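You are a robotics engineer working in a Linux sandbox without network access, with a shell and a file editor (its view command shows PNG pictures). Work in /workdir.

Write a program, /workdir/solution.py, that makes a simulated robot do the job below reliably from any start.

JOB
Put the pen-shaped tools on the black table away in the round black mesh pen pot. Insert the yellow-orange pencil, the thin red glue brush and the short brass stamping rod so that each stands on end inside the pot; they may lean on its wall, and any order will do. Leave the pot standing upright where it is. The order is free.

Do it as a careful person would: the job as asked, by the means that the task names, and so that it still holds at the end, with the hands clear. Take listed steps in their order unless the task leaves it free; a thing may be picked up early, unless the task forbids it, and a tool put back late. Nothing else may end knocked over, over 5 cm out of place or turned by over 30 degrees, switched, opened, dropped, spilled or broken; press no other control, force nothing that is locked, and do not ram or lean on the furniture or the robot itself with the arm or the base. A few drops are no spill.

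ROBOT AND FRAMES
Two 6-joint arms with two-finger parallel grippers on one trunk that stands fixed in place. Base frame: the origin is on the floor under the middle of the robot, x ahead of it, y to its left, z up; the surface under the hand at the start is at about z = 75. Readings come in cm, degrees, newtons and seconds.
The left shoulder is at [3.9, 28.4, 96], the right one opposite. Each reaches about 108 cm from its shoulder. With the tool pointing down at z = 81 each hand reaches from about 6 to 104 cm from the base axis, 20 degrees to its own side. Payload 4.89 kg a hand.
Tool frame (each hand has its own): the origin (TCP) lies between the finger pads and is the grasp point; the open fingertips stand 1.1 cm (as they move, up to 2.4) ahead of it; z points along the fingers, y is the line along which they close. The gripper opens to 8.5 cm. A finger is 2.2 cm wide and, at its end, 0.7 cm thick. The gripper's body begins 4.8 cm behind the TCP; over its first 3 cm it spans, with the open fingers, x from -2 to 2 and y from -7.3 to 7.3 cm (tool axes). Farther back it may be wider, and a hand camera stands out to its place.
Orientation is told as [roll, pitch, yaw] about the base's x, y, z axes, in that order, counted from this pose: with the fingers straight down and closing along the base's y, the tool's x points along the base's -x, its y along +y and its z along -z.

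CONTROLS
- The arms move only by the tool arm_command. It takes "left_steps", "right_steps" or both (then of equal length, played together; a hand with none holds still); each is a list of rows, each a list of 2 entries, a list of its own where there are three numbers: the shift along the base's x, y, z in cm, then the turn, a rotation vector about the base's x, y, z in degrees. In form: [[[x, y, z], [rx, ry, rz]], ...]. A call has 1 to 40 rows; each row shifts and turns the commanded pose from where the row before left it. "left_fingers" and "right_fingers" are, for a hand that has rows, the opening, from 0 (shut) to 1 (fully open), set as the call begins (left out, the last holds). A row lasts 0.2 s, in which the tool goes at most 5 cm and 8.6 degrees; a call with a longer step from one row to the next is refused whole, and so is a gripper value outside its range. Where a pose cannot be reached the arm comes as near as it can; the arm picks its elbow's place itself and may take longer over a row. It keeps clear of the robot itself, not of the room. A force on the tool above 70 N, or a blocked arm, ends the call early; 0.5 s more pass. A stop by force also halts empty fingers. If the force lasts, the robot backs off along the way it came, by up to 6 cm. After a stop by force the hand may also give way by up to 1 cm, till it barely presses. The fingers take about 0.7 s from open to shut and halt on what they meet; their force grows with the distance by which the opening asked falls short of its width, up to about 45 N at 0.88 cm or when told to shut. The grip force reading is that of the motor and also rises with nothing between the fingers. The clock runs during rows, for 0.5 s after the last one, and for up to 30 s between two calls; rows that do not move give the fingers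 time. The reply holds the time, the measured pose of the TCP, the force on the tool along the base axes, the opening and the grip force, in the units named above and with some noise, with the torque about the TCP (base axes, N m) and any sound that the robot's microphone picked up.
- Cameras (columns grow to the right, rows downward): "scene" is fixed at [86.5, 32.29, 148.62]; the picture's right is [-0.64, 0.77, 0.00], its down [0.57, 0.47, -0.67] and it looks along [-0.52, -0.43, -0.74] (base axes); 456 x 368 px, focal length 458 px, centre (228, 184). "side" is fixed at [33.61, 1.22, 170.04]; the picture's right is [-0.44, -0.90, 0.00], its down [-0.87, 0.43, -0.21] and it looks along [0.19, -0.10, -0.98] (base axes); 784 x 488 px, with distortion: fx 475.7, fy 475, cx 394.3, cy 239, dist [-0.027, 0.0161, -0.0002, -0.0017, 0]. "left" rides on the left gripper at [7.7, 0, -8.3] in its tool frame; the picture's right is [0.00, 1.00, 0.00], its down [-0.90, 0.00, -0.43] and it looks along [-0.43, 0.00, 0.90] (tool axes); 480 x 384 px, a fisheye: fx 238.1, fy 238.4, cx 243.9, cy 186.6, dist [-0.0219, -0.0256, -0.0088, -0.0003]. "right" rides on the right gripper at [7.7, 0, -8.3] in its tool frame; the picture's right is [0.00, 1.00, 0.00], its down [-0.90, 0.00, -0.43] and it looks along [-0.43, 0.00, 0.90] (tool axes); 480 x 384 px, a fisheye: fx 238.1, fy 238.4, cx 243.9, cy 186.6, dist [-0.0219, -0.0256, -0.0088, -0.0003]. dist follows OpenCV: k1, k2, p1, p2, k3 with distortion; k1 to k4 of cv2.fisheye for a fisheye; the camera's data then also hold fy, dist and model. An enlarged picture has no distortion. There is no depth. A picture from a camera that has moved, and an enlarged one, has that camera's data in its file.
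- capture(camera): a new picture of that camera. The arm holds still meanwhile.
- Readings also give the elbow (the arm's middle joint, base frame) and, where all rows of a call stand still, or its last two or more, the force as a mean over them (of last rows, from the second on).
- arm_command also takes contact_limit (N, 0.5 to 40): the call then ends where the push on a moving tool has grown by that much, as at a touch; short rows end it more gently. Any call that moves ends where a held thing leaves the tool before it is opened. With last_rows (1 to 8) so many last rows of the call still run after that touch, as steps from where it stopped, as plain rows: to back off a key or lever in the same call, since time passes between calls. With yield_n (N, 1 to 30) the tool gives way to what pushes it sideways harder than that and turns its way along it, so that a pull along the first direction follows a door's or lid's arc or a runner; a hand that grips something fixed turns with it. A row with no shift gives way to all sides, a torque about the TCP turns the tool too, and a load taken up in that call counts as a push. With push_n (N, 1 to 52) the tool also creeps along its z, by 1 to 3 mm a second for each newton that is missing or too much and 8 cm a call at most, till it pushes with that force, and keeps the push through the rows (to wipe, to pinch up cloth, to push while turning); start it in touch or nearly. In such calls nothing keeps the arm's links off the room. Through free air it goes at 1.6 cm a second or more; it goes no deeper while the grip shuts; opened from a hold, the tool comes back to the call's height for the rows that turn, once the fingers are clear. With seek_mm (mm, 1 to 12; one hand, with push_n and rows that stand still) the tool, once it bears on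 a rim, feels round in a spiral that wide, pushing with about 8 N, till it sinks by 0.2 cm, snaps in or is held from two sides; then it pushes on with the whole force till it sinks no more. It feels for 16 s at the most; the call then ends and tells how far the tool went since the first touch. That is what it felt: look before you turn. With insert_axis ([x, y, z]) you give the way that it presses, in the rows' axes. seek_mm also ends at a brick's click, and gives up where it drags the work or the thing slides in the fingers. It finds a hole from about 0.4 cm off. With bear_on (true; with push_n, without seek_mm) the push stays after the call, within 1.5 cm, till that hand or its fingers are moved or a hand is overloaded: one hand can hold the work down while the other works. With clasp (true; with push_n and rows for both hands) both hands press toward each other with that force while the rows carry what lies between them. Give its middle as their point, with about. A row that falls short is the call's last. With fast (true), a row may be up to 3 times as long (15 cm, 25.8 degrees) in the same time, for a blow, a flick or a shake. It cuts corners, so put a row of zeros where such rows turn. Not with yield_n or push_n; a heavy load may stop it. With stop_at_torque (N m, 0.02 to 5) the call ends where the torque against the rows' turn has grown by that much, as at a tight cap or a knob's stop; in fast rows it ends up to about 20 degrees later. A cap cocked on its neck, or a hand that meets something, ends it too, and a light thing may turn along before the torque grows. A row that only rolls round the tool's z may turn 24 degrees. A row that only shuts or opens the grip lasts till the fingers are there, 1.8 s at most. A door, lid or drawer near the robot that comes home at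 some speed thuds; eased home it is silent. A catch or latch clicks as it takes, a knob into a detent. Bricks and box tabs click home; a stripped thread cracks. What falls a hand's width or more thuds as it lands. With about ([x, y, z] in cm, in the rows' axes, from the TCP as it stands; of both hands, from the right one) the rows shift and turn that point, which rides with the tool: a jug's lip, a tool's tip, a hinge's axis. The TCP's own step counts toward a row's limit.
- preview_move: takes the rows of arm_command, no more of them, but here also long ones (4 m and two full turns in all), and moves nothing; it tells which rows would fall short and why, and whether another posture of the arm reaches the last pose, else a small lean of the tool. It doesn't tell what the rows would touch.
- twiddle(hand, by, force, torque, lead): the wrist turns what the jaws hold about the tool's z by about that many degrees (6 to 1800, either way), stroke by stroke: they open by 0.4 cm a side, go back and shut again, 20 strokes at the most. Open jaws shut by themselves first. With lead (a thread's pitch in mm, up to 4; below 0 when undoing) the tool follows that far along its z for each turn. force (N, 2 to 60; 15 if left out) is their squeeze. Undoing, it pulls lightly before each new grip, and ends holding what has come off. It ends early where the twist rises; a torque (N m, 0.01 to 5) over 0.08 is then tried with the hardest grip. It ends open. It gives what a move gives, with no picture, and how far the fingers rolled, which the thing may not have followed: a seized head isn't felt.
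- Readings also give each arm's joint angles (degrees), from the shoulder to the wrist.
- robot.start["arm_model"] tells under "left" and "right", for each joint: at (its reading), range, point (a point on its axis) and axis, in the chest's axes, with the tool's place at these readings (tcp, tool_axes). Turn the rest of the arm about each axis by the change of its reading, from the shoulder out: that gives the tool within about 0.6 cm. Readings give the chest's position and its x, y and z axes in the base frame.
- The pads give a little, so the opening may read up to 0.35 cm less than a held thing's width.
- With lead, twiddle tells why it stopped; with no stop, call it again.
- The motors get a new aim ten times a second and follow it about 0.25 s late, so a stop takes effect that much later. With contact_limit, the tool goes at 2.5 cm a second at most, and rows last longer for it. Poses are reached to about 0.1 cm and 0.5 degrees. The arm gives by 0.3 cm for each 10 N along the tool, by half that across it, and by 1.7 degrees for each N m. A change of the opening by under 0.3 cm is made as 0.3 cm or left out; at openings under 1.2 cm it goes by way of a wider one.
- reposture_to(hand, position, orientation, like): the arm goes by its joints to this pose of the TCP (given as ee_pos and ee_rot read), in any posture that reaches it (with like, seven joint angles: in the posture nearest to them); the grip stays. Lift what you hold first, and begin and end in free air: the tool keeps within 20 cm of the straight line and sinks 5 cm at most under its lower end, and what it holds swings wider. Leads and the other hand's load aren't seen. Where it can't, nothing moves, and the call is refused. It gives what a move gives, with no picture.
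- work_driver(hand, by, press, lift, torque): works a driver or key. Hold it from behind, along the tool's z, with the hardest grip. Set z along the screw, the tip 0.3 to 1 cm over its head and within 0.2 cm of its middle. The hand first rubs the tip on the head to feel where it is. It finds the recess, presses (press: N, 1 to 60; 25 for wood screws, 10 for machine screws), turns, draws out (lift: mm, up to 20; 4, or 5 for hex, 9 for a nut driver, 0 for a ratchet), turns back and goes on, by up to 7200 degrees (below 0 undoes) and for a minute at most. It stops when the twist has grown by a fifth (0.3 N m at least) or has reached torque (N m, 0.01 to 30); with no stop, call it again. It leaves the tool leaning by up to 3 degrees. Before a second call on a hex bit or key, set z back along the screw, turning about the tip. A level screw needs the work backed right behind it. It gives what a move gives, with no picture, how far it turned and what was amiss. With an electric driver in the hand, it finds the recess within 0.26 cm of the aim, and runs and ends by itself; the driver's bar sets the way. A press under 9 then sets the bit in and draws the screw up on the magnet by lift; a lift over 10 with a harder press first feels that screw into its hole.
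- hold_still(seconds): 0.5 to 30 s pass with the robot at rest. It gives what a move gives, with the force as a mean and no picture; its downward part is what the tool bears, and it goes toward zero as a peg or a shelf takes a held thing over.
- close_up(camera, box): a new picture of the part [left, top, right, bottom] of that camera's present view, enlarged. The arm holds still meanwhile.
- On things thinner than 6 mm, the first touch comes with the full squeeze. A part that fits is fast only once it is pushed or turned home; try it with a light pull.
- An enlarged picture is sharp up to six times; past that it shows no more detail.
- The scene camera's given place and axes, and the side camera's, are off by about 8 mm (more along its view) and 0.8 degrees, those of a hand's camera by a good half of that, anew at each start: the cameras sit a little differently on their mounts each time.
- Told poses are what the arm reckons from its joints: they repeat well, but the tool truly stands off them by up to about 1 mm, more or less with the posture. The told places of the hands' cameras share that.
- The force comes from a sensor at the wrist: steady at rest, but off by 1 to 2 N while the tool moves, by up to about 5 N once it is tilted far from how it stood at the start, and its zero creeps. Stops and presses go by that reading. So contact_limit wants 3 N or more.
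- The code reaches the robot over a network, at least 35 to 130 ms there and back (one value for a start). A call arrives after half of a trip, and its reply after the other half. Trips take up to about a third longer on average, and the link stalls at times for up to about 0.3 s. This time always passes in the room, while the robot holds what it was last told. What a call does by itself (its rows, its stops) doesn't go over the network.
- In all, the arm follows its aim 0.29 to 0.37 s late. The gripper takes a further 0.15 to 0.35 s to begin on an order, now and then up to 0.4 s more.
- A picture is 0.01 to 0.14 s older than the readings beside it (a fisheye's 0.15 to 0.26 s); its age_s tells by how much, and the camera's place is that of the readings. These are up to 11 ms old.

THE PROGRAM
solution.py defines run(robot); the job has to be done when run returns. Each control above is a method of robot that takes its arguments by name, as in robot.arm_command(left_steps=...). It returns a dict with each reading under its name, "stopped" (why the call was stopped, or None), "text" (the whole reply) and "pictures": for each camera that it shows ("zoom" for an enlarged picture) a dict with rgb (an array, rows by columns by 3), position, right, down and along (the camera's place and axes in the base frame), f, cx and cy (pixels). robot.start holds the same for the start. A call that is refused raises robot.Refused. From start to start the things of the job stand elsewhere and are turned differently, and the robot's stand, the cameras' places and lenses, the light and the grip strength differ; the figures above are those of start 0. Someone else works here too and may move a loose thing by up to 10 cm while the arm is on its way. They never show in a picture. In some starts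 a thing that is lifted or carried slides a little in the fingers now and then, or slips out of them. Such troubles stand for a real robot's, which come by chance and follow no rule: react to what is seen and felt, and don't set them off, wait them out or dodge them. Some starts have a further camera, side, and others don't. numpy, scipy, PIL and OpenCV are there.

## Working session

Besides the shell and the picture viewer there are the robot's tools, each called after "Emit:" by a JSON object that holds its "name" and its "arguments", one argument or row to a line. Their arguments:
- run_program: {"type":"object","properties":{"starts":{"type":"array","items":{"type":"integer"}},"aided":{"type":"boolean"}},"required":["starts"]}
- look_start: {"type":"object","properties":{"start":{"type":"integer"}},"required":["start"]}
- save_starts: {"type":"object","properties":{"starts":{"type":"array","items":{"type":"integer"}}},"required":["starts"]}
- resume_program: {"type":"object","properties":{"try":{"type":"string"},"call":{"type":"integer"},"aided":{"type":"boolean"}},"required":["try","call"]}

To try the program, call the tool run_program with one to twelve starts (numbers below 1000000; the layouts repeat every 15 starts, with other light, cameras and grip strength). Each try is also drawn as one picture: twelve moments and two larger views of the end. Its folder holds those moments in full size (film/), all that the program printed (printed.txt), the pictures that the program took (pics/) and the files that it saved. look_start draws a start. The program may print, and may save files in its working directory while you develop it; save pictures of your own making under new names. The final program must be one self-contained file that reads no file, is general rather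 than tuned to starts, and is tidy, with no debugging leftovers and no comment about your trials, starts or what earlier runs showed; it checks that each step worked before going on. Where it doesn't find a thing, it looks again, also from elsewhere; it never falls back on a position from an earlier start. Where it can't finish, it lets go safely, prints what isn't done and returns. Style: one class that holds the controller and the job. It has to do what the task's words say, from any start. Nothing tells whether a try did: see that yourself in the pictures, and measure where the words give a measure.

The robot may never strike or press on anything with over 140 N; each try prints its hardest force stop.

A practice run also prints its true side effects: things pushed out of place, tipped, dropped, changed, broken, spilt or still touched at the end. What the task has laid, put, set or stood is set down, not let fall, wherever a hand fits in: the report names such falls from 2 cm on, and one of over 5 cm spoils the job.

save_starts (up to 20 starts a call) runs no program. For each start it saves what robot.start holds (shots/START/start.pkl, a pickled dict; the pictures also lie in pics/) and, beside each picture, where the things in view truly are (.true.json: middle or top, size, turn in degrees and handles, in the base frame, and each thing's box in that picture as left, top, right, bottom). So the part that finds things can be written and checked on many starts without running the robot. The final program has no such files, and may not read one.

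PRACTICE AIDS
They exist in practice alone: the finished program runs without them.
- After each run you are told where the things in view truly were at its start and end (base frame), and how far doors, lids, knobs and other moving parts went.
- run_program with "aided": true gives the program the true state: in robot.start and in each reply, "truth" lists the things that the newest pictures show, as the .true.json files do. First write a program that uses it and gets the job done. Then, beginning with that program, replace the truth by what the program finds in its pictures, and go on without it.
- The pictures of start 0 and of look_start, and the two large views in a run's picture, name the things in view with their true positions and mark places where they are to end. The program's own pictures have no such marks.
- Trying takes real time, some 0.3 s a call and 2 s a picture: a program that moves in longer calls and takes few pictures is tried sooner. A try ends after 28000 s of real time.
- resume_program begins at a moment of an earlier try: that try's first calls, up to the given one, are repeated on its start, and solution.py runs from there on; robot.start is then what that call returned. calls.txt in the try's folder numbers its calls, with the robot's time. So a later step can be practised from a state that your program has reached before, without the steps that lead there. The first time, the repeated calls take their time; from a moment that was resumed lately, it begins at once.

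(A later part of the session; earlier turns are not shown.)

```bash
cd /workdir && cat dev/harness.py && cat dev/build.sh && wc -l dev/core.py && sed -n 1,330p dev/core.py
```

```text
# ==== development harness
import pickle as _pk, time as _tm, functools as _ft
_TRUE={"brass rod":"brass flower stamp","pencil":"pencil","brush":"glue brush"}
_LOG=[]; _T={}; _NOW={}
def _f(v):
    if isinstance(v,np.ndarray): return str(np.round(v,1).tolist()).replace(' ','') if v.size<=6 else 'arr'
    if isinstance(v,(float,np.floating)): return '%.2f'%v
    if isinstance(v,(list,tuple)): return '('+','.join(_f(x) for x in v[:6])+')'
    if isinstance(v,dict): return 'pic' if 'rgb' in v else '{'+','.join(k+':'+_f(x) for k,x in v.items())+'}'
    return str(v)
def _true_rod(n):
    t=_NOW.get(_TRUE[n])
    if not t: return None
    L=t['size'][0]; h=t['foot_top_z'][1]-t['foot_top_z'][0]; a=np.radians(np.arange(6,90.)); w=t['size'][1]*(1 if L<11 else 0.5)
    return '%s LEAN %d'%(t['centre'],np.degrees(a[np.abs(L*np.cos(a)+w*np.sin(a)-h).argmin()])+0.5)
_oi=PenPotJob.__init__
def _init(self,robot):
    _oi(self,robot); global _JOB; _JOB=self
PenPotJob.__init__=_init
def _look(self,camera=None):
    camera=camera or self.side
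    r=self.robot.capture(camera=camera); p=r['pictures'][camera]
    p=self.corrected(p,camera) if camera in PARK else p
    _NOW.clear(); _NOW.update({t['name']:t for t in r.get('truth',[]) if 'centre' in t}); _T.update(_NOW)
    import sys
    fr=sys._getframe(1); st=[]
    while fr: st.append(fr.f_code.co_name); fr=fr.f_back
    _LOG.append(dict(pic=p,truth=dict(_NOW),stack=st,pose=self.pose(),side=self.side,camera=camera,held=self.held,pot=self.pot,potted=dict(self.potted),loose=dict(self.loose),clock=self.state['clock'],gap=self.gap(),front=self.front,right=self.right))
    return p
PenPotJob.look=_look
def _wrap(name,extra=None,args=True):
    f=getattr(PenPotJob,name)
    @_ft.wraps(f)
    def g(self,*a,**k):
        t=_tm.process_time(); r=f(self,*a,**k)
        x=extra(self,r,*a,**k) if extra else ''
        if x is not None: print('%6.1f %s%s -> %s %s [%.1fs #%d]'%(self.state['clock'],name,_f(a) if args else '',_f(r) if args else '',x,_tm.process_time()-t,len(_LOG)-1))
        return r
    setattr(PenPotJob,name,g)
def _err(self,n,rod):
    t=_NOW.get(_TRUE[n]); return _f(rod.mean(0)-t['centre']) if t else _f(rod.mean(0))+'?'
def _poterr(self): return 'pot '+(_f(self.pot-_NOW['pen pot']['centre'][:2]) if 'pen pot' in _NOW and self.pot is not None else _f(self.pot)+'?')
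def _held(self):
    if self.held is None: return ''
    p=self.pose(); e=to_base(p,self.held); o=' gap %.2f'%self.gap()
    for n in TOOLS:
        t=_NOW.get(_TRUE[n])
        if t and abs(t['size'][0]-norm(e[0]-e[1]))<0.1: o+=' off(tool) %s z %s vs %s'%(_f(axes(p).T@(t['centre']-e.mean(0))),t['foot_top_z'],_f(e[:,2]))
    return o
_wrap('send',lambda s,r,rows,**k: None if r else 'STOP rows %d %s | %s gap %.2f at %s'%(len(rows),k,s.state['stopped'][:75],s.gap(),_f(s.pose())),False)
_wrap('follow',lambda s,r,pts,**k: None if r or s.state['stopped'] else '!! goal %s at %s %s'%(_f(pts[-1]),_f(s.pose()),[l for l in s.state['text'].split('\n') if not l.startswith(('left_','right_','chest','clock'))]),False)
_wrap('sightings',lambda s,r,*a,**k:' '.join(n+_err(s,n,r[n]) for n in r),False)
_wrap('survey',lambda s,r:'front %.1f right %.1f shift %s'%(s.front,s.right,_f(s.shift)),False)
_wrap('inspect_pot',lambda s,r,*a:_poterr(s)+' potted '+' '.join(n+_err(s,n,v)+'lean%d'%np.degrees(np.arccos(unit(v[1]-v[0])[2])) for n,v in s.potted.items()))
_DROP=[1]; _ONLY_STAMP=True
class _Done(Exception): pass
_op=PenPotJob.put_away
def _pa(self,name):
    if _ONLY_STAMP and name!=SHORT: self.travel(PARK[self.side]); self.look('scene'); raise _Done()
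    return _op(self,name)
PenPotJob.put_away=_pa
_ow=PenPotJob.watch_pot
def _watch(self,scene):
    _ow(self,scene)
    if _DROP[0] and self.held is not None and self.pose()[4]>30 and self.pose()[2]>92 and not self.potted:
        _DROP[0]-=1; g=np.random.default_rng(int(self.pot[0]*100)); f=self.held[0]-self.held[1]
        yaw=self.azimuth(self.side,self.pose())+g.choice([-1,1])*g.uniform(60,165); print('FORCED DROP yaw %d'%yaw)
        q=pose_for(self.held.mean(0),np.r_[self.pot,POT_FLOOR+5.0],yaw,90-33-np.degrees(np.arctan2(f[2],f[0])))
        self.travel(q+11*RISE); self.follow([self.unwind(self.side,q)],step=0.5,contact_limit=5)
        self.send([STILL]*3,gap=1.9); self.follow([backed(self.pose(),5),backed(self.pose(),5)+5*RISE]); self.send([STILL]*3,gap=0.0)
PenPotJob.watch_pot=_watch
_wrap('watch_pot',lambda s,r,p:_poterr(s)+' err '+_f(s.scene_error)+_held(s),False)
_wrap('stand_up',lambda s,r,f:'gap %.2f at %s'%(s.gap(),_f(s.pose())))
_wrap('plan_pick',lambda s,r,n:'%s %s %s gap %.0f hold %.1f clear %.1f ins %.1f'%(n,r[0],_f(r[1]),r[2],norm(r[3][0]-[0,0,2]),s.clearance(r[0],r[1],r[2],None,True,n),s.plan_insert(r[0],r[3])[0]),False)
_wrap('plan_carry',lambda s,r,g:'%s clear %.1f rows %d'%(_f(r),s.clearance(s.side,along([s.pose(),*r],2.5),1.0,s.held).min(),len(along([s.pose(),*r],2.5))),False)
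_wrap('pinch',lambda s,r,n,p,h:'%s gap %.2f F %.0f dz %.2f'%(r,s.gap(),s.state[s.side+'_gripper_force'],s.pose()[2]-p[2]),False)
_wrap('insert',lambda s,r:'yaw %.0f gap %.2f foot %s'%(s.pose()[3],s.gap(),_f(to_base(s.pose(),s.held)[0]-np.r_[s.pot,POT_FLOOR])))
for _n in ('search','put_back','put_away','locate_pot'): _wrap(_n)
def _spy(name,fmt):
    f=globals()[name]
    def g(*a,**k):
        r=f(*a,**k); print('       ',name,fmt(r,*a,**k)); return r
    globals()[name]=g
_spy('find_pot',lambda r,*a,**k:'%.2f %s'%(r[0],_f(r[1]-_NOW['pen pot']['centre'][:2]) if 'pen pot' in _NOW else _f(r[1])+'?'))
_spy('find_leaning',lambda r,p,m,n,pot,outside:'%s %.2f %s true %s'%(n,r[0],_f(r[1]),_true_rod(n)))
_spy('camera_shift',lambda r,*a:_f(r))
_spy('find_lying',lambda r,*a:' '.join('%s:%s'%(n,_f(sorted([s[0] for s in v],reverse=True)[:2])) for n,v in r.items()))
_print=print; _OUT=open('detail.txt','w')
def print(*a):
    _print(*a,file=_OUT,flush=True)
    if str(a[0]).startswith(('Not done','All three','clock','The upright','A command')): _print(*a)
def run(robot):
    try: PenPotJob(robot).run()
    except _Done: pass
    finally: _pk.dump(_LOG,open('log.pkl','wb'))
    print('clock',[_true_rod(n) for n in TOOLS] if _NOW else '',_JOB.state['clock'],'pictures',len(_LOG))
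#!/bin/bash
cd /workdir
if [ "$1" = final ]; then cp dev/core.py solution.py; else cat dev/core.py dev/harness.py > solution.py; fi
python3 -m py_compile solution.py && rm -rf __pycache__ && wc -l solution.py
904 dev/core.py
"""Stand the pencil, the glue brush and the brass stamping rod in the mesh pen pot.

Each tool is pinched near one end, carried low, raised upright beside the pot,
lowered until its foot meets the pot's floor, let go and looked for in the pot.

Units are cm, degrees and newtons, in the base frame unless noted. A hand's pose is
[x, y, z, yaw, pitch]: yaw is the way it faces, pitch how far its fingers are raised
from straight down. A rod is the pair of a tool's end points.
"""
from itertools import product

import cv2
import numpy as np
from scipy.signal import fftconvolve
from scipy.spatial.transform import Rotation

TABLE = 75.0
WORK_CENTRE, WORK_REACH = (68.0, 0.0), (32.0, 58.0)
WALL_GAP = 11.5                 # from the table's right edge to the wall
FREE_DEPTH = 42.0               # other things lie farther than this from the front edge
POT_OUTER, POT_RING, POT_INNER, POT_HEIGHT = 4.0, 3.85, 3.55, 9.8
POT_FLOOR, RIM = TABLE + 0.4, TABLE + POT_HEIGHT
ROD = 0.45                      # radius of the tools

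YELLOW, RED, TEAL, PALE = range(4)
# parts: where each colour ends, counted from the end that is best put down (upside_down: the cost if not);
# holds: distances from the foot at which it may be pinched, the best first; gaps: of fingers that hold it;
# least: the score that tells it from the other tools.
# The short rod goes in first, while the pot's mouth is free for the fingers.
TOOLS = {
    "brass rod": dict(length=10.0, body=YELLOW, parts=((10.0, YELLOW),), upside_down=0.0,
                      holds=(8.6, 9.0), gaps=(0.88, 1.35), least=0.76),
    "pencil": dict(length=17.6, body=YELLOW, parts=((1.3, TEAL), (17.6, YELLOW)), upside_down=0.15,
                   holds=(11.0, 12.5, 14.0, 15.5), gaps=(0.5, 1.1), least=0.78),
    "brush": dict(length=17.0, body=RED, parts=((13.0, RED), (15.0, PALE), (17.0, YELLOW)), upside_down=0.9,
                  holds=(10.8, 12.0, 14.0), gaps=(0.25, 1.25), least=0.62),
}
SHORT = "brass rod"
LONG_FIRST = ("pencil", "brush", SHORT)         # a piece of the pencil looks like the brass rod
SURE = 0.82                     # the score at which any sighting is believed

FULL_GAP, PICK_GAPS, RELEASE_GAP = 8.52, (3.0, 2.0), 1.8
FINGER_TIP, FINGER_HALF = 2.38, 1.1             # tool frame, fingers nearly shut
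CAMERA = np.array([7.7, 0.0, -8.3])             # tool frame
SIGHT = np.array([-0.18, 0.0, 0.98])            # a line of sight that is free of the fingers
TILTS = (22.0, 30.0, 36.0, 14.0, 48.0)          # of the fingers against the rod's normal
LEAN = 9.0                      # of a rod as it goes into the pot
SLUMP = 26.0                    # the lean from which the short rod is stood up anew
CARRY = 4.8                     # height above the table at which a rod is carried
HOVER = POT_HEIGHT + 1.8
TRIES = 10                      # at a tool in each of two rounds

UP = np.array([0.0, 0.0, 1.0])
RISE = np.array([0.0, 0.0, 1.0, 0.0, 0.0])
PARK = {"left": np.array([42.0, 42.0, 104.0, 0.0, 0.0]),
        "right": np.array([38.0, -29.0, 104.0, 0.0, 0.0])}
STATIONS = ((60.0, 22.0), (60.0, -26.0), (80.0, -30.0), (80.0, 0.0), (78.0, 32.0), (52.0, 0.0), (56.0, 46.0))
STILL = [[0.0, 0.0, 0.0], [0.0, 0.0, 0.0]]
MOST_ROWS = 40                  # in one command


# ---------------------------------------------------------------- geometry

def norm(v):
    return np.linalg.norm(v, axis=-1)


def unit(v):
    return v / (norm(v)[..., None] + 1e-12)


def ramp(value, low, high):
    return np.clip((value - low) / (high - low), 0.0, 1.0)


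def grid(*ranges):
    return np.stack(np.meshgrid(*ranges, indexing="ij"), -1)


def heading(yaw):
    a = np.radians(yaw)
    return np.stack([np.cos(a), np.sin(a), np.zeros_like(a)], -1)


def bearing(v):
    return np.degrees(np.arctan2(v[..., 1], v[..., 0]))


def wrap(angle):
    return (angle + 180.0) % 360.0 - 180.0


def axes(pose):
    """The tool's x, y and z axes, as columns."""
    ahead, pitch = heading(pose[..., 3]), np.radians(pose[..., 4])[..., None]
    return np.stack([-np.cos(pitch) * ahead - np.sin(pitch) * UP, np.cross(UP, ahead),
                     np.sin(pitch) * ahead - np.cos(pitch) * UP], -1)


def to_base(pose, points):
    return pose[..., None, :3] + np.einsum("...ij,kj->...ki", axes(pose), points)


def pose_for(tool_point, place, yaw, pitch):
    """The pose that brings a point of the tool frame to a place."""
    pose = np.stack(np.broadcast_arrays(0.0, 0.0, 0.0, yaw, pitch), -1)
    pose[..., :3] = place - axes(pose) @ tool_point
    return pose


def at_least(pose, z):
    return pose + RISE * max(z - pose[2], 0.0)


def backed(pose, distance):
    """The pose drawn back along the fingers."""
    return pose - np.r_[distance * axes(pose)[:, 2], 0.0, 0.0]


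def along(points, step, turn=7.0):
    """Poses a row of motion apart on straight lines through the points, and one more to settle."""
    legs = [np.linspace(a, b, 1 + int(np.ceil(max(norm((b - a)[:3]) / step, norm((b - a)[3:]) / turn))))[1:]
            for a, b in zip(points, points[1:])]
    return np.vstack(legs + [points[-1]])


def rod_distance(points, rod):
    run = rod[1] - rod[0]
    share = np.clip((points - rod[0]) @ run / (run @ run), 0.0, 1.0)
    return norm(points - rod[0] - share[..., None] * run)


def lies(rod):
    return rod[:, 2].max() < TABLE + 2.0


def hand_balls(gap):
    """Balls [x, y, z, radius] in the tool frame that cover fingers, gripper and camera."""
    g = gap / 2
    half = [(0.55, g + 0.35, 1.85, 0.6), (-0.55, g + 0.35, 1.85, 0.6), (0.55, g + 0.35, 0.8, 0.65),
            (-0.55, g + 0.35, 0.8, 0.65), (0, g + 0.4, -0.4, 1.15), (0, g + 1.0, -1.8, 1.45),
            (0, g + 2.2, -3.0, 1.3), (0, g / 2 + 4.2, -5.0, 1.1), (0, g / 3 + 5.3, -7.0, 1.1),
            (0, 1.8, -4.8, 2.1), (0, 2.5, -8.0, 2.8)]
    middle = [(0, 0, -11, 4.2), (0, 0, -15, 4.5), (0, 0, -19.5, 4.5), (8.4, 0, -9.8, 3.2), (5.5, 0, -12.5, 2.2)]
    return np.array([(x, s * y, z, r) for x, y, z, r in half for s in (1, -1)] + middle)


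def pinched(name, tilt, hold):
    """The pinched point and the rod in the tool frame, with the fingertips down at the table."""
    t = np.radians(tilt)
    footward, upward = np.array([np.cos(t), 0, np.sin(t)]), np.array([np.sin(t), 0, -np.cos(t)])
    point = np.array([-FINGER_HALF, 0, FINGER_TIP]) + ROD * (upward + footward / np.tan(2 * t))
    return point, point + np.outer([hold, hold - TOOLS[name]["length"]], footward)


# ---------------------------------------------------------------- pictures

def project(picture, points):
    """The pixels of points, and whether they are in view."""
    d = points - picture["position"]
    x, y, z = d @ picture["right"], d @ picture["down"], d @ picture["along"]
    if picture.get("model") == "fisheye":
        r = np.hypot(x, y) + 1e-9
        angle = np.arctan2(r, z)
        k = angle * np.polyval([*picture["dist"][::-1], 1.0], angle ** 2) / r
        u, v, seen = x * k, y * k, angle < 1.02
    else:
        k1, k2, p1, p2, k3 = picture.get("dist", np.zeros(5))
        u, v = x / np.maximum(z, 1.0), y / np.maximum(z, 1.0)
        r2 = u * u + v * v
        k = 1 + r2 * (k1 + r2 * (k2 + r2 * k3))
        u, v = (u * k + 2 * p1 * u * v + p2 * (r2 + 2 * u * u), v * k + 2 * p2 * u * v + p1 * (r2 + 2 * v * v))
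        seen = (z > 1.0) & (r2 < 2.0)
    pixels = np.stack([picture["cx"] + picture["f"] * u, picture["cy"] + picture.get("fy", picture["f"]) * v], -1)
    return pixels, seen & ((pixels >= 0) & (pixels < np.array(picture["rgb"].shape[1::-1]))).all(-1)


def sample(picture, image, points):
    """The values of an image, of the picture's size, at a two-dimensional array of points."""
    pixels, seen = project(picture, points)
    parts = np.array_split(pixels.astype(np.float32), 1 + len(pixels) // 30000)
    return np.concatenate([cv2.remap(image, p, None, cv2.INTER_LINEAR, borderMode=cv2.BORDER_REPLICATE)
                           for p in parts]), seen


def top_view(picture, centre, reach, step, z):
    """The picture as it falls on a level plane: the points, their colours, which are in view."""
    low, high = np.subtract(centre, reach), np.add(centre, reach)
    points = grid(np.arange(low[0], high[0], step), np.arange(low[1], high[1], step), [z])[:, :, 0]
    pixels_per_step = step * picture["f"] / norm(points.mean((0, 1)) - picture["position"])
    smooth = cv2.GaussianBlur(picture["rgb"].astype(np.float32), (0, 0), 0.4 * max(pixels_per_step, 1.0))
    return (points, *sample(picture, smooth, points))


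def camera_shift(picture, tcp, frame, gap):
    """Where a hand camera sits off its told place (tool frame), from the open fingers' bright sides."""
    width, back, front = 0.66, -2.65, 0.75
    edges = [(y, z, s, 0) for y, s in ((0, 1), (width, -1)) for z in np.linspace(back + 0.2, front - 0.3, 7)]
    edges += [(y, z, 0, s) for z, s in ((back, 1), (front, -1)) for y in np.linspace(0.15, width - 0.15, 3)]
    outline = np.array([(FINGER_HALF, s * (gap / 2 + y), z) for y, z, _, _ in edges for s in (1, -1)])
    inward = np.array([(0, s * dy, 1.5 * dz) for _, _, dy, dz in edges for s in (1, -1)])
    grey = np.log(cv2.GaussianBlur(picture["rgb"].astype(np.float32).mean(2), (0, 0), 0.7) + 10)
    shift = np.zeros(3)
    for reach, count, depth in ((2.2, 25, 0.2), (0.36, 13, 0.1), (0.08, 9, 0.06)):
        shifts = shift + grid(*[np.linspace(-reach, reach, count)] * 3).reshape(-1, 1, 3)
        inner, outer = (sample(picture, grey, tcp + (outline + s * depth * inward - shifts) @ frame.T)[0]
                        for s in (1, -1))
        score = np.tanh((inner - outer) / 0.5).mean(1)
        shift = shifts[score.argmax(), 0]
    return shift, score.max()


def table_edge(pictures, centre, reach, axis):
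    """Where the black table begins along a base axis; None if no edge shows."""
    steps = 0.0
    for picture in pictures:
        points, rgb, seen = top_view(picture, centre, reach, 0.25, TABLE)
        bright = np.moveaxis(np.log(np.maximum(2 * rgb[..., 0] - rgb[..., 2], 0) + 10), axis, 0)
        seen = np.moveaxis(seen, axis, 0)
        steps = steps + (np.tanh((bright[:-4] - bright[4:]) / 0.3) * (seen[:-4] & seen[4:])).mean(1)
    steps = np.convolve(steps, np.ones(4) / 4, "same")
    return points[0, 0, axis] + 0.25 * (steps.argmax() + 2) if steps.max() > 0.4 else None


def colours(rgb, width):
    """How much each pixel looks like a yellow, red, teal or pale thing narrower than the width."""
    disc = cv2.getStructuringElement(cv2.MORPH_ELLIPSE, (int(width) | 1,) * 2)
    ground = cv2.morphologyEx(cv2.GaussianBlur(rgb, (0, 0), width / 20), cv2.MORPH_OPEN, disc)
    r, g, b = np.moveaxis(cv2.GaussianBlur(rgb, (0, 0), width / 25) - ground, -1, 0)
    warm = ramp(r - b, 12, 36) * ramp((r - b) / np.maximum(r, 1), 0.15, 0.3)
    yellow = ramp((g - b) / np.maximum(r - b, 1), 0.22, 0.42)
    teal = ramp(g - r, 2, 14) * ramp(g, 10, 30)
    pale = ramp(np.minimum(g, b), 20, 50) * (1 - warm)
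    return np.dstack([warm * yellow, warm * (1 - yellow), teal, pale]).astype(np.float32)


def tints(rgb):
    """The same colours by their tint against the surroundings: brass in the pot is dark but keeps its tint."""
    ground = cv2.medianBlur(rgb, 71).astype(np.float32)
    r, g, b = np.moveaxis(np.log((cv2.GaussianBlur(rgb.astype(np.float32), (0, 0), 1.0) + 15) / (ground + 15)), -1, 0)
    warm = ramp(r - b, 0.13, 0.3)
    yellow = ramp((g - b) / np.maximum(r - b, 0.01), 0.33, 0.53)
    pale = ramp(np.minimum(g, b), 0.3, 0.6) * (1 - warm)
    maps = np.dstack([warm * yellow, warm * (1 - yellow), ramp(g - r, 0.05, 0.2), pale])
    return cv2.GaussianBlur(maps.astype(np.float32), (0, 0), 1.2)


def covered(picture, rods):
    """The pixels that these rods take up."""
    mask = np.zeros(picture["rgb"].shape[:2], np.float32)
    for rod in rods:
        points = np.linspace(*rod, 40)
        for point, pixel, seen in zip(points, *project(picture, points)):
            if seen:
                radius = 0.8 * picture["f"] / norm(point - picture["position"])
                cv2.circle(mask, tuple(int(round(p)) for p in pixel), int(np.ceil(radius)), 1.0, -1)
    return mask


def pattern(name, places):
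    """Weights of the colours at places along a tool: its own colours count for it, its body's elsewhere against."""
    tool = TOOLS[name]
    weights = np.zeros((len(places), 4))
    on = (places >= 0) & (places < tool["length"])
    weights[:, tool["body"]] = np.where(on, -0.5, -2.0)
    ends, kinds = zip(*tool["parts"])
    weights[on, np.take(kinds, np.searchsorted(ends, places[on], "right"))] = 1.0
    return weights / on.sum()


def fit_profile(name, places, profile, seen):
    """The best fit of a tool to the colours along a line: its score and the places of its ends."""
    tool, margin = TOOLS[name], 1.5
    weights = pattern(name, np.arange(-margin, tool["length"] + margin, places[1] - places[0]))
    fits = []
    for way in (1, -1):
        fit = sum(np.correlate((profile[:, c] * seen)[::way], weights[:, c], "valid") for c in range(4))
        fit += 0.6 * np.correlate(1.0 - seen[::way], np.minimum(weights[:, tool["body"]], 0), "valid")
        first = places[::way][np.flatnonzero(fit > fit.max() - 0.004)].mean() + way * margin
        fits.append((fit.max(), first, first + way * tool["length"]))
    return max(fits)


def streaks(mask, xy, step):
    """The middles and directions of the straight streaks in a mask."""
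    lines = cv2.HoughLinesP(mask.astype(np.uint8), 1, np.pi / 180, int(3 / step),
                            minLineLength=4 / step, maxLineGap=0.8 / step)
    dots, found = xy[mask], []
    for v0, u0, v1, u1 in [] if lines is None else lines[:, 0]:
        a, b = xy[u0, v0], xy[u1, v1]
        middle, way = (a + b) / 2, unit(b - a)
        for growth in (0, 2, 5, 8):
            off = dots - middle
            near = dots[(np.abs(off @ [-way[1], way[0]]) < 0.8) & (np.abs(off @ way) < min(norm(b - a) / 2 + growth, 10))]
            if len(near) >= 5:
                middle, way = near.mean(0), np.linalg.eigh(np.cov(near.T))[1][:, 1]
        if not any(norm(middle - m) < 1.5 and abs(way @ w) > 0.999 for m, w in found):
            found.append((middle, way))
    return found


def find_lying(picture, centre, reach, step, known):
    """For each tool, the sightings (score, rod) of it lying on the table, but for the known rods."""
    points, rgb, seen = top_view(picture, centre, reach, step, TABLE + ROD)
    free = 1.0 - sample(picture, covered(picture, known), points)[0]
    maps = colours(rgb, 2.2 / step) * (seen * free)[..., None]
    places, sightings = np.arange(-22.0, 22.0, 0.1), {name: [] for name in TOOLS}
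    for colour in (YELLOW, RED):
        for middle, way in streaks(maps[..., colour] > 0.5, points[..., :2], step):
            band = middle + places[:, None, None] * way + np.outer([-0.12, 0, 0.12], [-way[1], way[0]])
            cells = ((band - points[0, 0, :2]) / step)[..., ::-1].astype(np.float32)
            profile = cv2.remap(maps, cells, None, cv2.INTER_LINEAR).max(1)
            in_view = cv2.remap(seen.astype(np.float32), cells, None, cv2.INTER_LINEAR).min(1)
            for name in (n for n in TOOLS if TOOLS[n]["body"] == colour):
                score, *ends = fit_profile(name, places, profile, in_view)
                sightings[name].append((score, np.c_[middle + np.outer(ends, way), [TABLE + ROD] * 2]))
    return sightings


def find_leaning(pictures, maps, name, pot, outside):
    """The best fit (score, rod) of a tool that stands in the pot or, if allowed, leans on it from outside."""
    length, body = TOOLS[name]["length"], TOOLS[name]["body"]
    places = np.arange(0.4, length, 0.8)
    weights = np.stack([pattern(name, places), pattern(name, length - places)])
    of_body = weights[..., body] > 0
    weights[..., YELLOW + RED - body] += 0.45 * weights[..., body] * of_body    # another tool may cross it
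    weights[~of_body] *= 0.4
    weights[:, places > POT_HEIGHT + 2.0] *= 2.0 if body == YELLOW else 1.0     # tells pencil from brass rod
    weights /= weights[0].max(-1).sum()
```

```bash
cd /workdir && sed -n 330,640p dev/core.py
```

```text
    def fit(stands):
        """Scores, sizes in the pictures and rods for stands [foot x, foot y, x and y where the rod rests]."""
        run = stands[:, 2:] - stands[:, :2]
        rise = np.sqrt(np.clip(length ** 2 - norm(run) ** 2, 1.0, (POT_HEIGHT - 0.5) ** 2))
        foot, way = np.c_[stands[:, :2], np.full(len(run), POT_FLOOR)], unit(np.c_[run, rise])
        rods = np.stack([foot, foot + length * way], 1)
        views = [sample(picture, image, foot[:, None] + places[:, None] * way[:, None])
                 for picture, image in zip(pictures, maps)]
        shown = np.array([values * seen[..., None] for values, seen in views])
        scores = np.einsum("npc,wpc->nw", 0.7 * shown.mean(0) + 0.3 * shown.min(0), weights).max(1)
        return scores, sum(norm(np.diff(project(picture, rods)[0], axis=1))[:, 0] for picture in pictures), rods

    disc = grid(*[np.arange(-3.3, 3.4, 0.6)] * 2).reshape(-1, 2)
    disc = disc[norm(disc) < POT_INNER]
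    stands = [np.c_[np.repeat(disc, len(disc), 0), np.tile(disc, (len(disc), 1))]]
    if outside:
        far, way, off = grid(np.arange(6.0, length + 1.5, 0.8), np.arange(0, 360, 4.0), np.arange(-36, 37, 9.0)).reshape(-1, 3).T
        stands.append(np.c_[far[:, None] * heading(way)[:, :2], (POT_OUTER + ROD) * heading(way + off)[:, :2]])
    stands = np.vstack(stands) + np.tile(pot, 2)
    scores, sizes, _ = fit(stands)
    stand = stands[((scores - scores.max() + 0.3) * sizes).argmax()]     # a rod seen end-on fits any blob
    scores, sizes, rods = fit(stand + grid(*[np.linspace(-0.75, 0.75, 7)] * 4).reshape(-1, 4))
    scores = np.where(sizes > 0.85 * sizes[len(sizes) // 2], scores, 0.0)
    return scores.max(), rods[scores > scores.max() - 0.015].mean(0)


def ring_map(picture, centre, reach, step, z):
    """How well a ring of the pot's size fits at each place on a level plane, and those places."""
    n = int((POT_RING + 1.0) / step)
    points, rgb, seen = top_view(picture, centre, np.add(reach, n * step), step, z)
    gx, gy = np.gradient(cv2.GaussianBlur(np.log(rgb.mean(2) + 12), (0, 0), 0.7), step)
    slope = gx + 1j * gy
    edges = slope ** 2 / (np.abs(slope) ** 2 + 0.25) * cv2.erode(seen.astype(np.uint8), np.ones((5, 5)))
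    spokes = grid(*[np.arange(-n, n + 1) * step] * 2) @ [1, 1j]
    ring = np.exp(-0.5 * ((np.abs(spokes) - POT_RING) / 0.22) ** 2)
    kernel = ring * np.exp(-2j * np.angle(spokes)) / ring.sum()
    return fftconvolve(edges, kernel, "valid").real, points[n:-n, n:-n, :2]


def find_pot(pictures, centre, reach, step):
    """The score and the place of the upright pot, from its rim and its foot ring."""
    score = 0.0
    for picture in pictures:
        rim, places = ring_map(picture, centre, reach, step, RIM - 0.2)
        foot = ring_map(picture, centre, reach, step, TABLE + 0.5)[0]
        score = score + (np.minimum(rim, foot) + (rim + foot) / 2) / len(pictures)
    peak = places.reshape(-1, 2)[score.argmax()]
    weight = np.maximum(score - 0.5 * score.max(), 1e-9) * (norm(places - peak) < 0.9)
    return score.max(), np.tensordot(weight, places, 2) / weight.sum()


# ---------------------------------------------------------------- the job

class PenPotJob:
    """One arm works at a time; the other waits at its parking pose."""

    def __init__(self, robot):
        self.robot, self.state = robot, robot.start
        self.links = {side: self.measure_arm(side) for side in PARK}
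        self.shift = {side: np.zeros(3) for side in PARK}   # of the hand cameras
        self.side = "left"                                  # the working arm
        self.front, self.right = 42.0, -46.0                # the table's edges, until they are measured
        self.pot = None
        self.scene_error = None                             # how far off the scene camera sees the pot
        self.loose, self.potted = {}, {}                    # rods by name
        self.handled = set()                                # only these tools can be in the pot
        self.restands = 0                                   # how often the short rod was taken up anew
        self.held = None                                    # the rod in the hand, tool frame
        self.taken_at = None                                # the pose at which it was pinched

    # ---- the arms

    def measure_arm(self, side):
        model, chest = self.robot.start["arm_model"][side], self.robot.start["chest position"]
        point, tcp = np.add(model["point"], chest), np.add(model["tcp"], chest)
        normal, tool_z = np.array(model["axis"][1]), np.array(model["tool_axes"])[:, 2]
        hand = (tcp - point[5]) @ tool_z
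        return dict(base=point[0], offset=(point[5] - point[0]) @ normal, hand=hand,
                    upper=norm(np.cross(point[3] - point[1], normal)),
                    fore=norm(np.cross(point[4] - point[3], normal)),
                    wrist=norm(tcp - hand * tool_z - point[5]))

    def azimuth(self, side, pose):
        """The way the arm's first joint faces."""
        link = self.links[side]
        to_wrist = pose[..., :3] - link["hand"] * axes(pose)[..., 2] - link["base"]
        return bearing(to_wrist) - np.degrees(np.arcsin(np.clip(link["offset"] / norm(to_wrist[..., :2]), -1, 1)))

    def unwind(self, side, pose):
        """The same pose with the yaw that leaves the wrist least twisted."""
        pose, azimuth = np.array(pose, float), self.azimuth(side, pose)
        pose[..., 3] = azimuth + wrap(pose[..., 3] - azimuth)
        return pose

    def body(self, side, pose, balls):
        """Centres and radii of the hand's balls and of balls that cover the arm, and the reach to spare."""
        link, frame, azimuth = self.links[side], axes(pose), self.azimuth(side, pose)
        outward, across = heading(azimuth), heading(azimuth + 90)
        wrist_axis = unit(np.cross(frame[..., 2], across))
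        third = pose[..., :3] - link["hand"] * frame[..., 2]
        second = third - link["wrist"] * wrist_axis
        first = second - link["offset"] * across
        stretch = first - link["base"]
        span = norm(stretch)
        bend = (link["upper"] ** 2 + span ** 2 - link["fore"] ** 2) / (2 * link["upper"] * span)
        lift = (np.arctan2(stretch[..., 2], (stretch * outward).sum(-1)) + np.arccos(np.clip(bend, -1, 1)))[..., None]
        elbow = link["base"] + link["upper"] * (np.cos(lift) * outward + np.sin(lift) * UP)
        twist = bearing(-np.einsum("...i,...ij->...j", wrist_axis, frame))
        spare = np.min([link["upper"] + link["fore"] - 0.7 - span, span - 20, (168 - np.abs(twist)) / 3], 0)
        arm = [(third, 5.0), (third - 2 * frame[..., 2], 4.8), ((third + second) / 2, 4.8), (second, 5.5),
               ((first + second) / 2, 4.8), (first - 1.5 * np.sign(link["offset"]) * across, 5.0),
               (elbow, 7.0), (elbow + link["offset"] * across, 7.0)]
        arm += [(first + share * (elbow - first), 4.8) for share in (0.0, 0.2, 0.4, 0.6, 0.8)]
        centres, radii = zip(*arm)
        return np.concatenate([to_base(pose, balls[:, :3]), np.stack(centres, -2)], -2), np.r_[balls[:, 3], radii], spare

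    def clearance(self, side, poses, gap, held=None, entering=False, target=None):
        """How far each pose keeps the arm from its limits and from all but the target tool."""
        balls = hand_balls(gap)
        if held is not None:
            balls = np.vstack([balls, np.c_[np.linspace(*held, 14), np.full(14, ROD)]])
        centres, radii, spare = self.body(side, poses, balls)
        big = radii > 2.15
        idle = "right" if side == "left" else "left"
        idle_centres, idle_radii, _ = self.body(idle, PARK[idle], hand_balls(FULL_GAP)[12:])
        apart = (norm(centres[..., big, None, :] - idle_centres) - idle_radii).min(-1) - 3.0
        above = centres[..., big, 2] - TABLE - 3.5
        free = [centres[..., 1] - (self.right - WALL_GAP) - 1.5]
        if self.pot is not None:
            outward = norm(centres[..., :2] - self.pot) - POT_OUTER
            outward = np.maximum(outward, POT_INNER - POT_OUTER - outward) if entering else outward
            over = centres[..., 2] - RIM
            free.append(np.hypot(np.maximum(outward, 0), np.maximum(over, 0)) + np.minimum(np.maximum(outward, over), 0))
        free += [rod_distance(centres, rod) - ROD for name, rod in self.loose.items() if name != target]
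        free += [rod_distance(centres, rod) - ROD - 0.3 for rod in self.potted.values()]
        return np.min([spare, (np.minimum(apart, above) - radii[big]).min(-1), (np.min(free, 0) - radii).min(-1)], 0)

    # ---- moving

    def pose(self):
        _, pitch, yaw = self.state[self.side + "_ee_rot"]
        return self.unwind(self.side, np.array([*self.state[self.side + "_ee_pos"], yaw, -pitch]))

    def frame(self, side):
        return Rotation.from_euler("xyz", self.state[side + "_ee_rot"], degrees=True).as_matrix() * [-1, 1, -1]

    def gap(self):
        return self.state[self.side + "_finger_gap"]

    def holding(self):
        return 0.25 < self.gap() < 1.4

    def send(self, rows, gap=None, **options):
        """Play rows with the working arm; False if they were stopped."""
        if gap is not None:
            options[self.side + "_fingers"] = gap / FULL_GAP
        self.state = self.robot.arm_command(**{self.side + "_steps": rows}, **options)
        return not self.state["stopped"]

    def follow(self, points, step=3.5, **options):
        """Go through these poses on straight lines; False if the last one was not reached."""
        start = self.pose()
        poses = along([start, *points], step)
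        frames = [self.frame(self.side), *axes(poses)]
        shifts = np.diff(np.vstack([start, poses])[:, :3], axis=0)
        turns = [Rotation.from_matrix(b @ a.T).as_rotvec(degrees=True) for a, b in zip(frames, frames[1:])]
        rows = [[s.tolist(), t.tolist()] for s, t in zip(shifts, turns)]
        for first in range(0, len(rows), MOST_ROWS):
            last = min(first + MOST_ROWS, len(rows))
            slack = 1.0 if last == len(rows) else 2.0
            if not (self.send(rows[first:last], **options) and self.near(poses[last - 1], 0.6 * slack, 3.0 * slack)):
                return False
        return True

    def near(self, pose, distance, angle):
        off = self.pose() - pose
        return norm(off[:3]) < distance and norm(wrap(off[3:])) < angle

    def open_ways(self, goal):
        """Ways to a goal: straight or raised, directly or drawn in toward the shoulder."""
        start = self.pose()
        for rise, drawn_in in product((0, 4, 8, 13, 19, 26), (0, 12)):
            level = min(start[2], goal[2]) + rise
            first, last = at_least(start, level), at_least(goal, level)
            middle = (first + last) / 2
            middle[:2] += drawn_in * unit(self.links[self.side]["base"][:2] - middle[:2])
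            yield [start, first, middle, last, goal]

    def travel(self, goal, gap=None):
        """Take the clearest short way to a goal; False if it was not reached."""
        goal = self.unwind(self.side, goal)

        def merit(way):
            poses = along(way, 2.0)
            clear = self.clearance(self.side, poses, max(self.gap(), gap or 0.0), self.held)
            room = np.minimum(clear, 3.0)
            return room.min() + 0.05 * (room - 3.0).sum() - 0.01 * len(poses)

        return self.follow(max(self.open_ways(goal), key=merit)[1:], gap=gap)

    def use(self, side):
        if side != self.side:
            self.travel(PARK[self.side])
            self.side = side

    # ---- looking

    def look(self, camera=None):
        camera = camera or self.side
        picture = self.robot.capture(camera=camera)["pictures"][camera]
        return self.corrected(picture, camera) if camera in PARK else picture

    def corrected(self, picture, side):
        return dict(picture, position=picture["position"] + self.frame(side) @ self.shift[side])

    def view_poses(self, place, distance, sideways=(0.0,), sides=tuple(PARK)):
        """The arm and the poses from which its camera sees a place as steeply as it can."""
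        best = None
        for side, pitch, turn in product(sides, range(-10, 51, 10), (0, -25, 25)):
            yaw = bearing(place - self.links[side]["base"]) + turn
            poses = pose_for(CAMERA + distance * SIGHT, place + np.outer(sideways, heading(yaw + 90)),
                             np.full(len(sideways), yaw), pitch)
            clear = self.clearance(side, poses, FULL_GAP).min()
            merit = min(clear, 2.0) - 0.02 * pitch - 0.004 * abs(turn) + 0.5 * (side == self.side)
            if best is None or merit > best[0]:
                best = merit, side, poses
        return best[1:]

    def view(self, place, distance, gap=PICK_GAPS[0], **options):
        side, poses = self.view_poses(place, distance, **options)
        self.use(side)
        pictures = []
        for pose in poses:
            self.travel(pose, gap)
            pictures.append(self.look())
        return pictures

    def sightings(self, picture, centre=WORK_CENTRE, reach=WORK_REACH, step=0.2, sought=None):
        """The tools that a picture shows lying on the table; less proof is asked of the sought one."""
        raised = {**self.potted, **{name: rod for name, rod in self.loose.items() if not lies(rod)}}
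        candidates, found = find_lying(picture, centre, reach, step, raised.values()), {}
        for rank, name in enumerate(LONG_FIRST):
            longer = [rod for other, rod in {**self.loose, **found}.items() if other in LONG_FIRST[:rank]]
            for score, rod in sorted(candidates[name], key=lambda candidate: candidate[0]):
                points = np.linspace(*rod, 9)
                on_table = (rod.mean(0)[:2] > [self.front + 0.3, self.right]).all()
                in_pot = self.pot is not None and norm(points[:, :2] - self.pot).min() < POT_INNER
                taken = any(np.median(rod_distance(points, other)) < 0.6 for other in longer)
                enough = score >= (TOOLS[name]["least"] if name == sought else SURE)
                if enough and on_table and not (in_pot or taken or name in raised):
                    found[name] = rod
        return found

    def survey(self):
        """Park the arms, set their cameras right, and find the table's edges and the tools."""
        for self.side in PARK:
            self.travel(PARK[self.side], FULL_GAP)
        pictures = [self.look(camera) for camera in ("scene", "side") if camera in self.robot.start["pictures"]]
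        for side, station in zip(PARK, STATIONS):
            picture, = self.view(np.array([*station, TABLE]), 42.0, FULL_GAP, sides=(side,))
            fingers = dict(picture, rgb=np.minimum(picture["rgb"], self.robot.start["pictures"][side]["rgb"]))
            shift, score = camera_shift(fingers, self.pose()[:3], self.frame(side), self.gap())
            if score > 0.4:
                self.shift[side] = shift
            pictures.append(self.corrected(picture, side))
        self.front = table_edge(pictures, (47.0, 0.0), (11.0, 40.0), 0) or self.front
        self.right = table_edge(pictures, (68.0, -51.0), (14.0, 11.0), 1) or self.right
        for picture in pictures[-2:]:
            self.loose.update(self.sightings(picture))
        return pictures

    def locate_pot(self, pictures):
        """Find the pot in these pictures, or else from the stations, and confirm it from close by."""
        guesses = sorted((find_pot([p], WORK_CENTRE, WORK_REACH, 0.2) for p in pictures), key=lambda g: -g[0])
        places = [place for score, place in guesses if score > 0.3] + [np.array(s) for s in STATIONS]
        for self.pot in places:
            if self.inspect_pot():
                self.watch_pot(pictures[0])
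                return True
        self.pot = None
        return False

    def inspect_pot(self, sought=None):
        """Look at the pot from two sides: where it is, which tools stand in it, if the sought one leans on it."""
        for _ in range(3):
            pictures = self.view(np.array([*self.pot, TABLE + POT_HEIGHT / 2]), 30.0, sideways=(-7.0, 7.0))
            score, place = find_pot(pictures, self.pot, 14.0, 0.1)
            moved = norm(place - self.pot)
            if score < (0.3 if moved < 2.0 else 0.45):
                return False
            self.move_pot(place)
            if moved < 4.0:
                break
        first, second = (self.sightings(picture, self.pot, 26.0, sought=sought) for picture in pictures)
        self.loose.update({name: rod for name, rod in first.items()
                           if name in second and norm(rod.mean(0) - second[name].mean(0)) < 0.9})
        before, self.potted, maps = self.potted, {}, [tints(picture["rgb"]) for picture in pictures]
        for name in (n for n in LONG_FIRST if n in self.handled and n not in self.loose):
            if name == SHORT and name in before and self.potted:
                self.potted[name] = before[name]        # the longer tools hide the short rod
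                continue
            others = [*self.loose.values(), *self.potted.values()] if TOOLS[name]["body"] == YELLOW else []
            free = [image * (1 - covered(picture, others))[..., None] for picture, image in zip(pictures, maps)]
            score, rod = find_leaning(pictures, free, name, self.pot, outside=name == sought)
            if self.in_pot(rod) and score >= TOOLS[name]["least"] - 0.1 * (name in before):
                self.potted[name] = rod
            elif score >= SURE:
                self.loose[name] = rod
        return True
```

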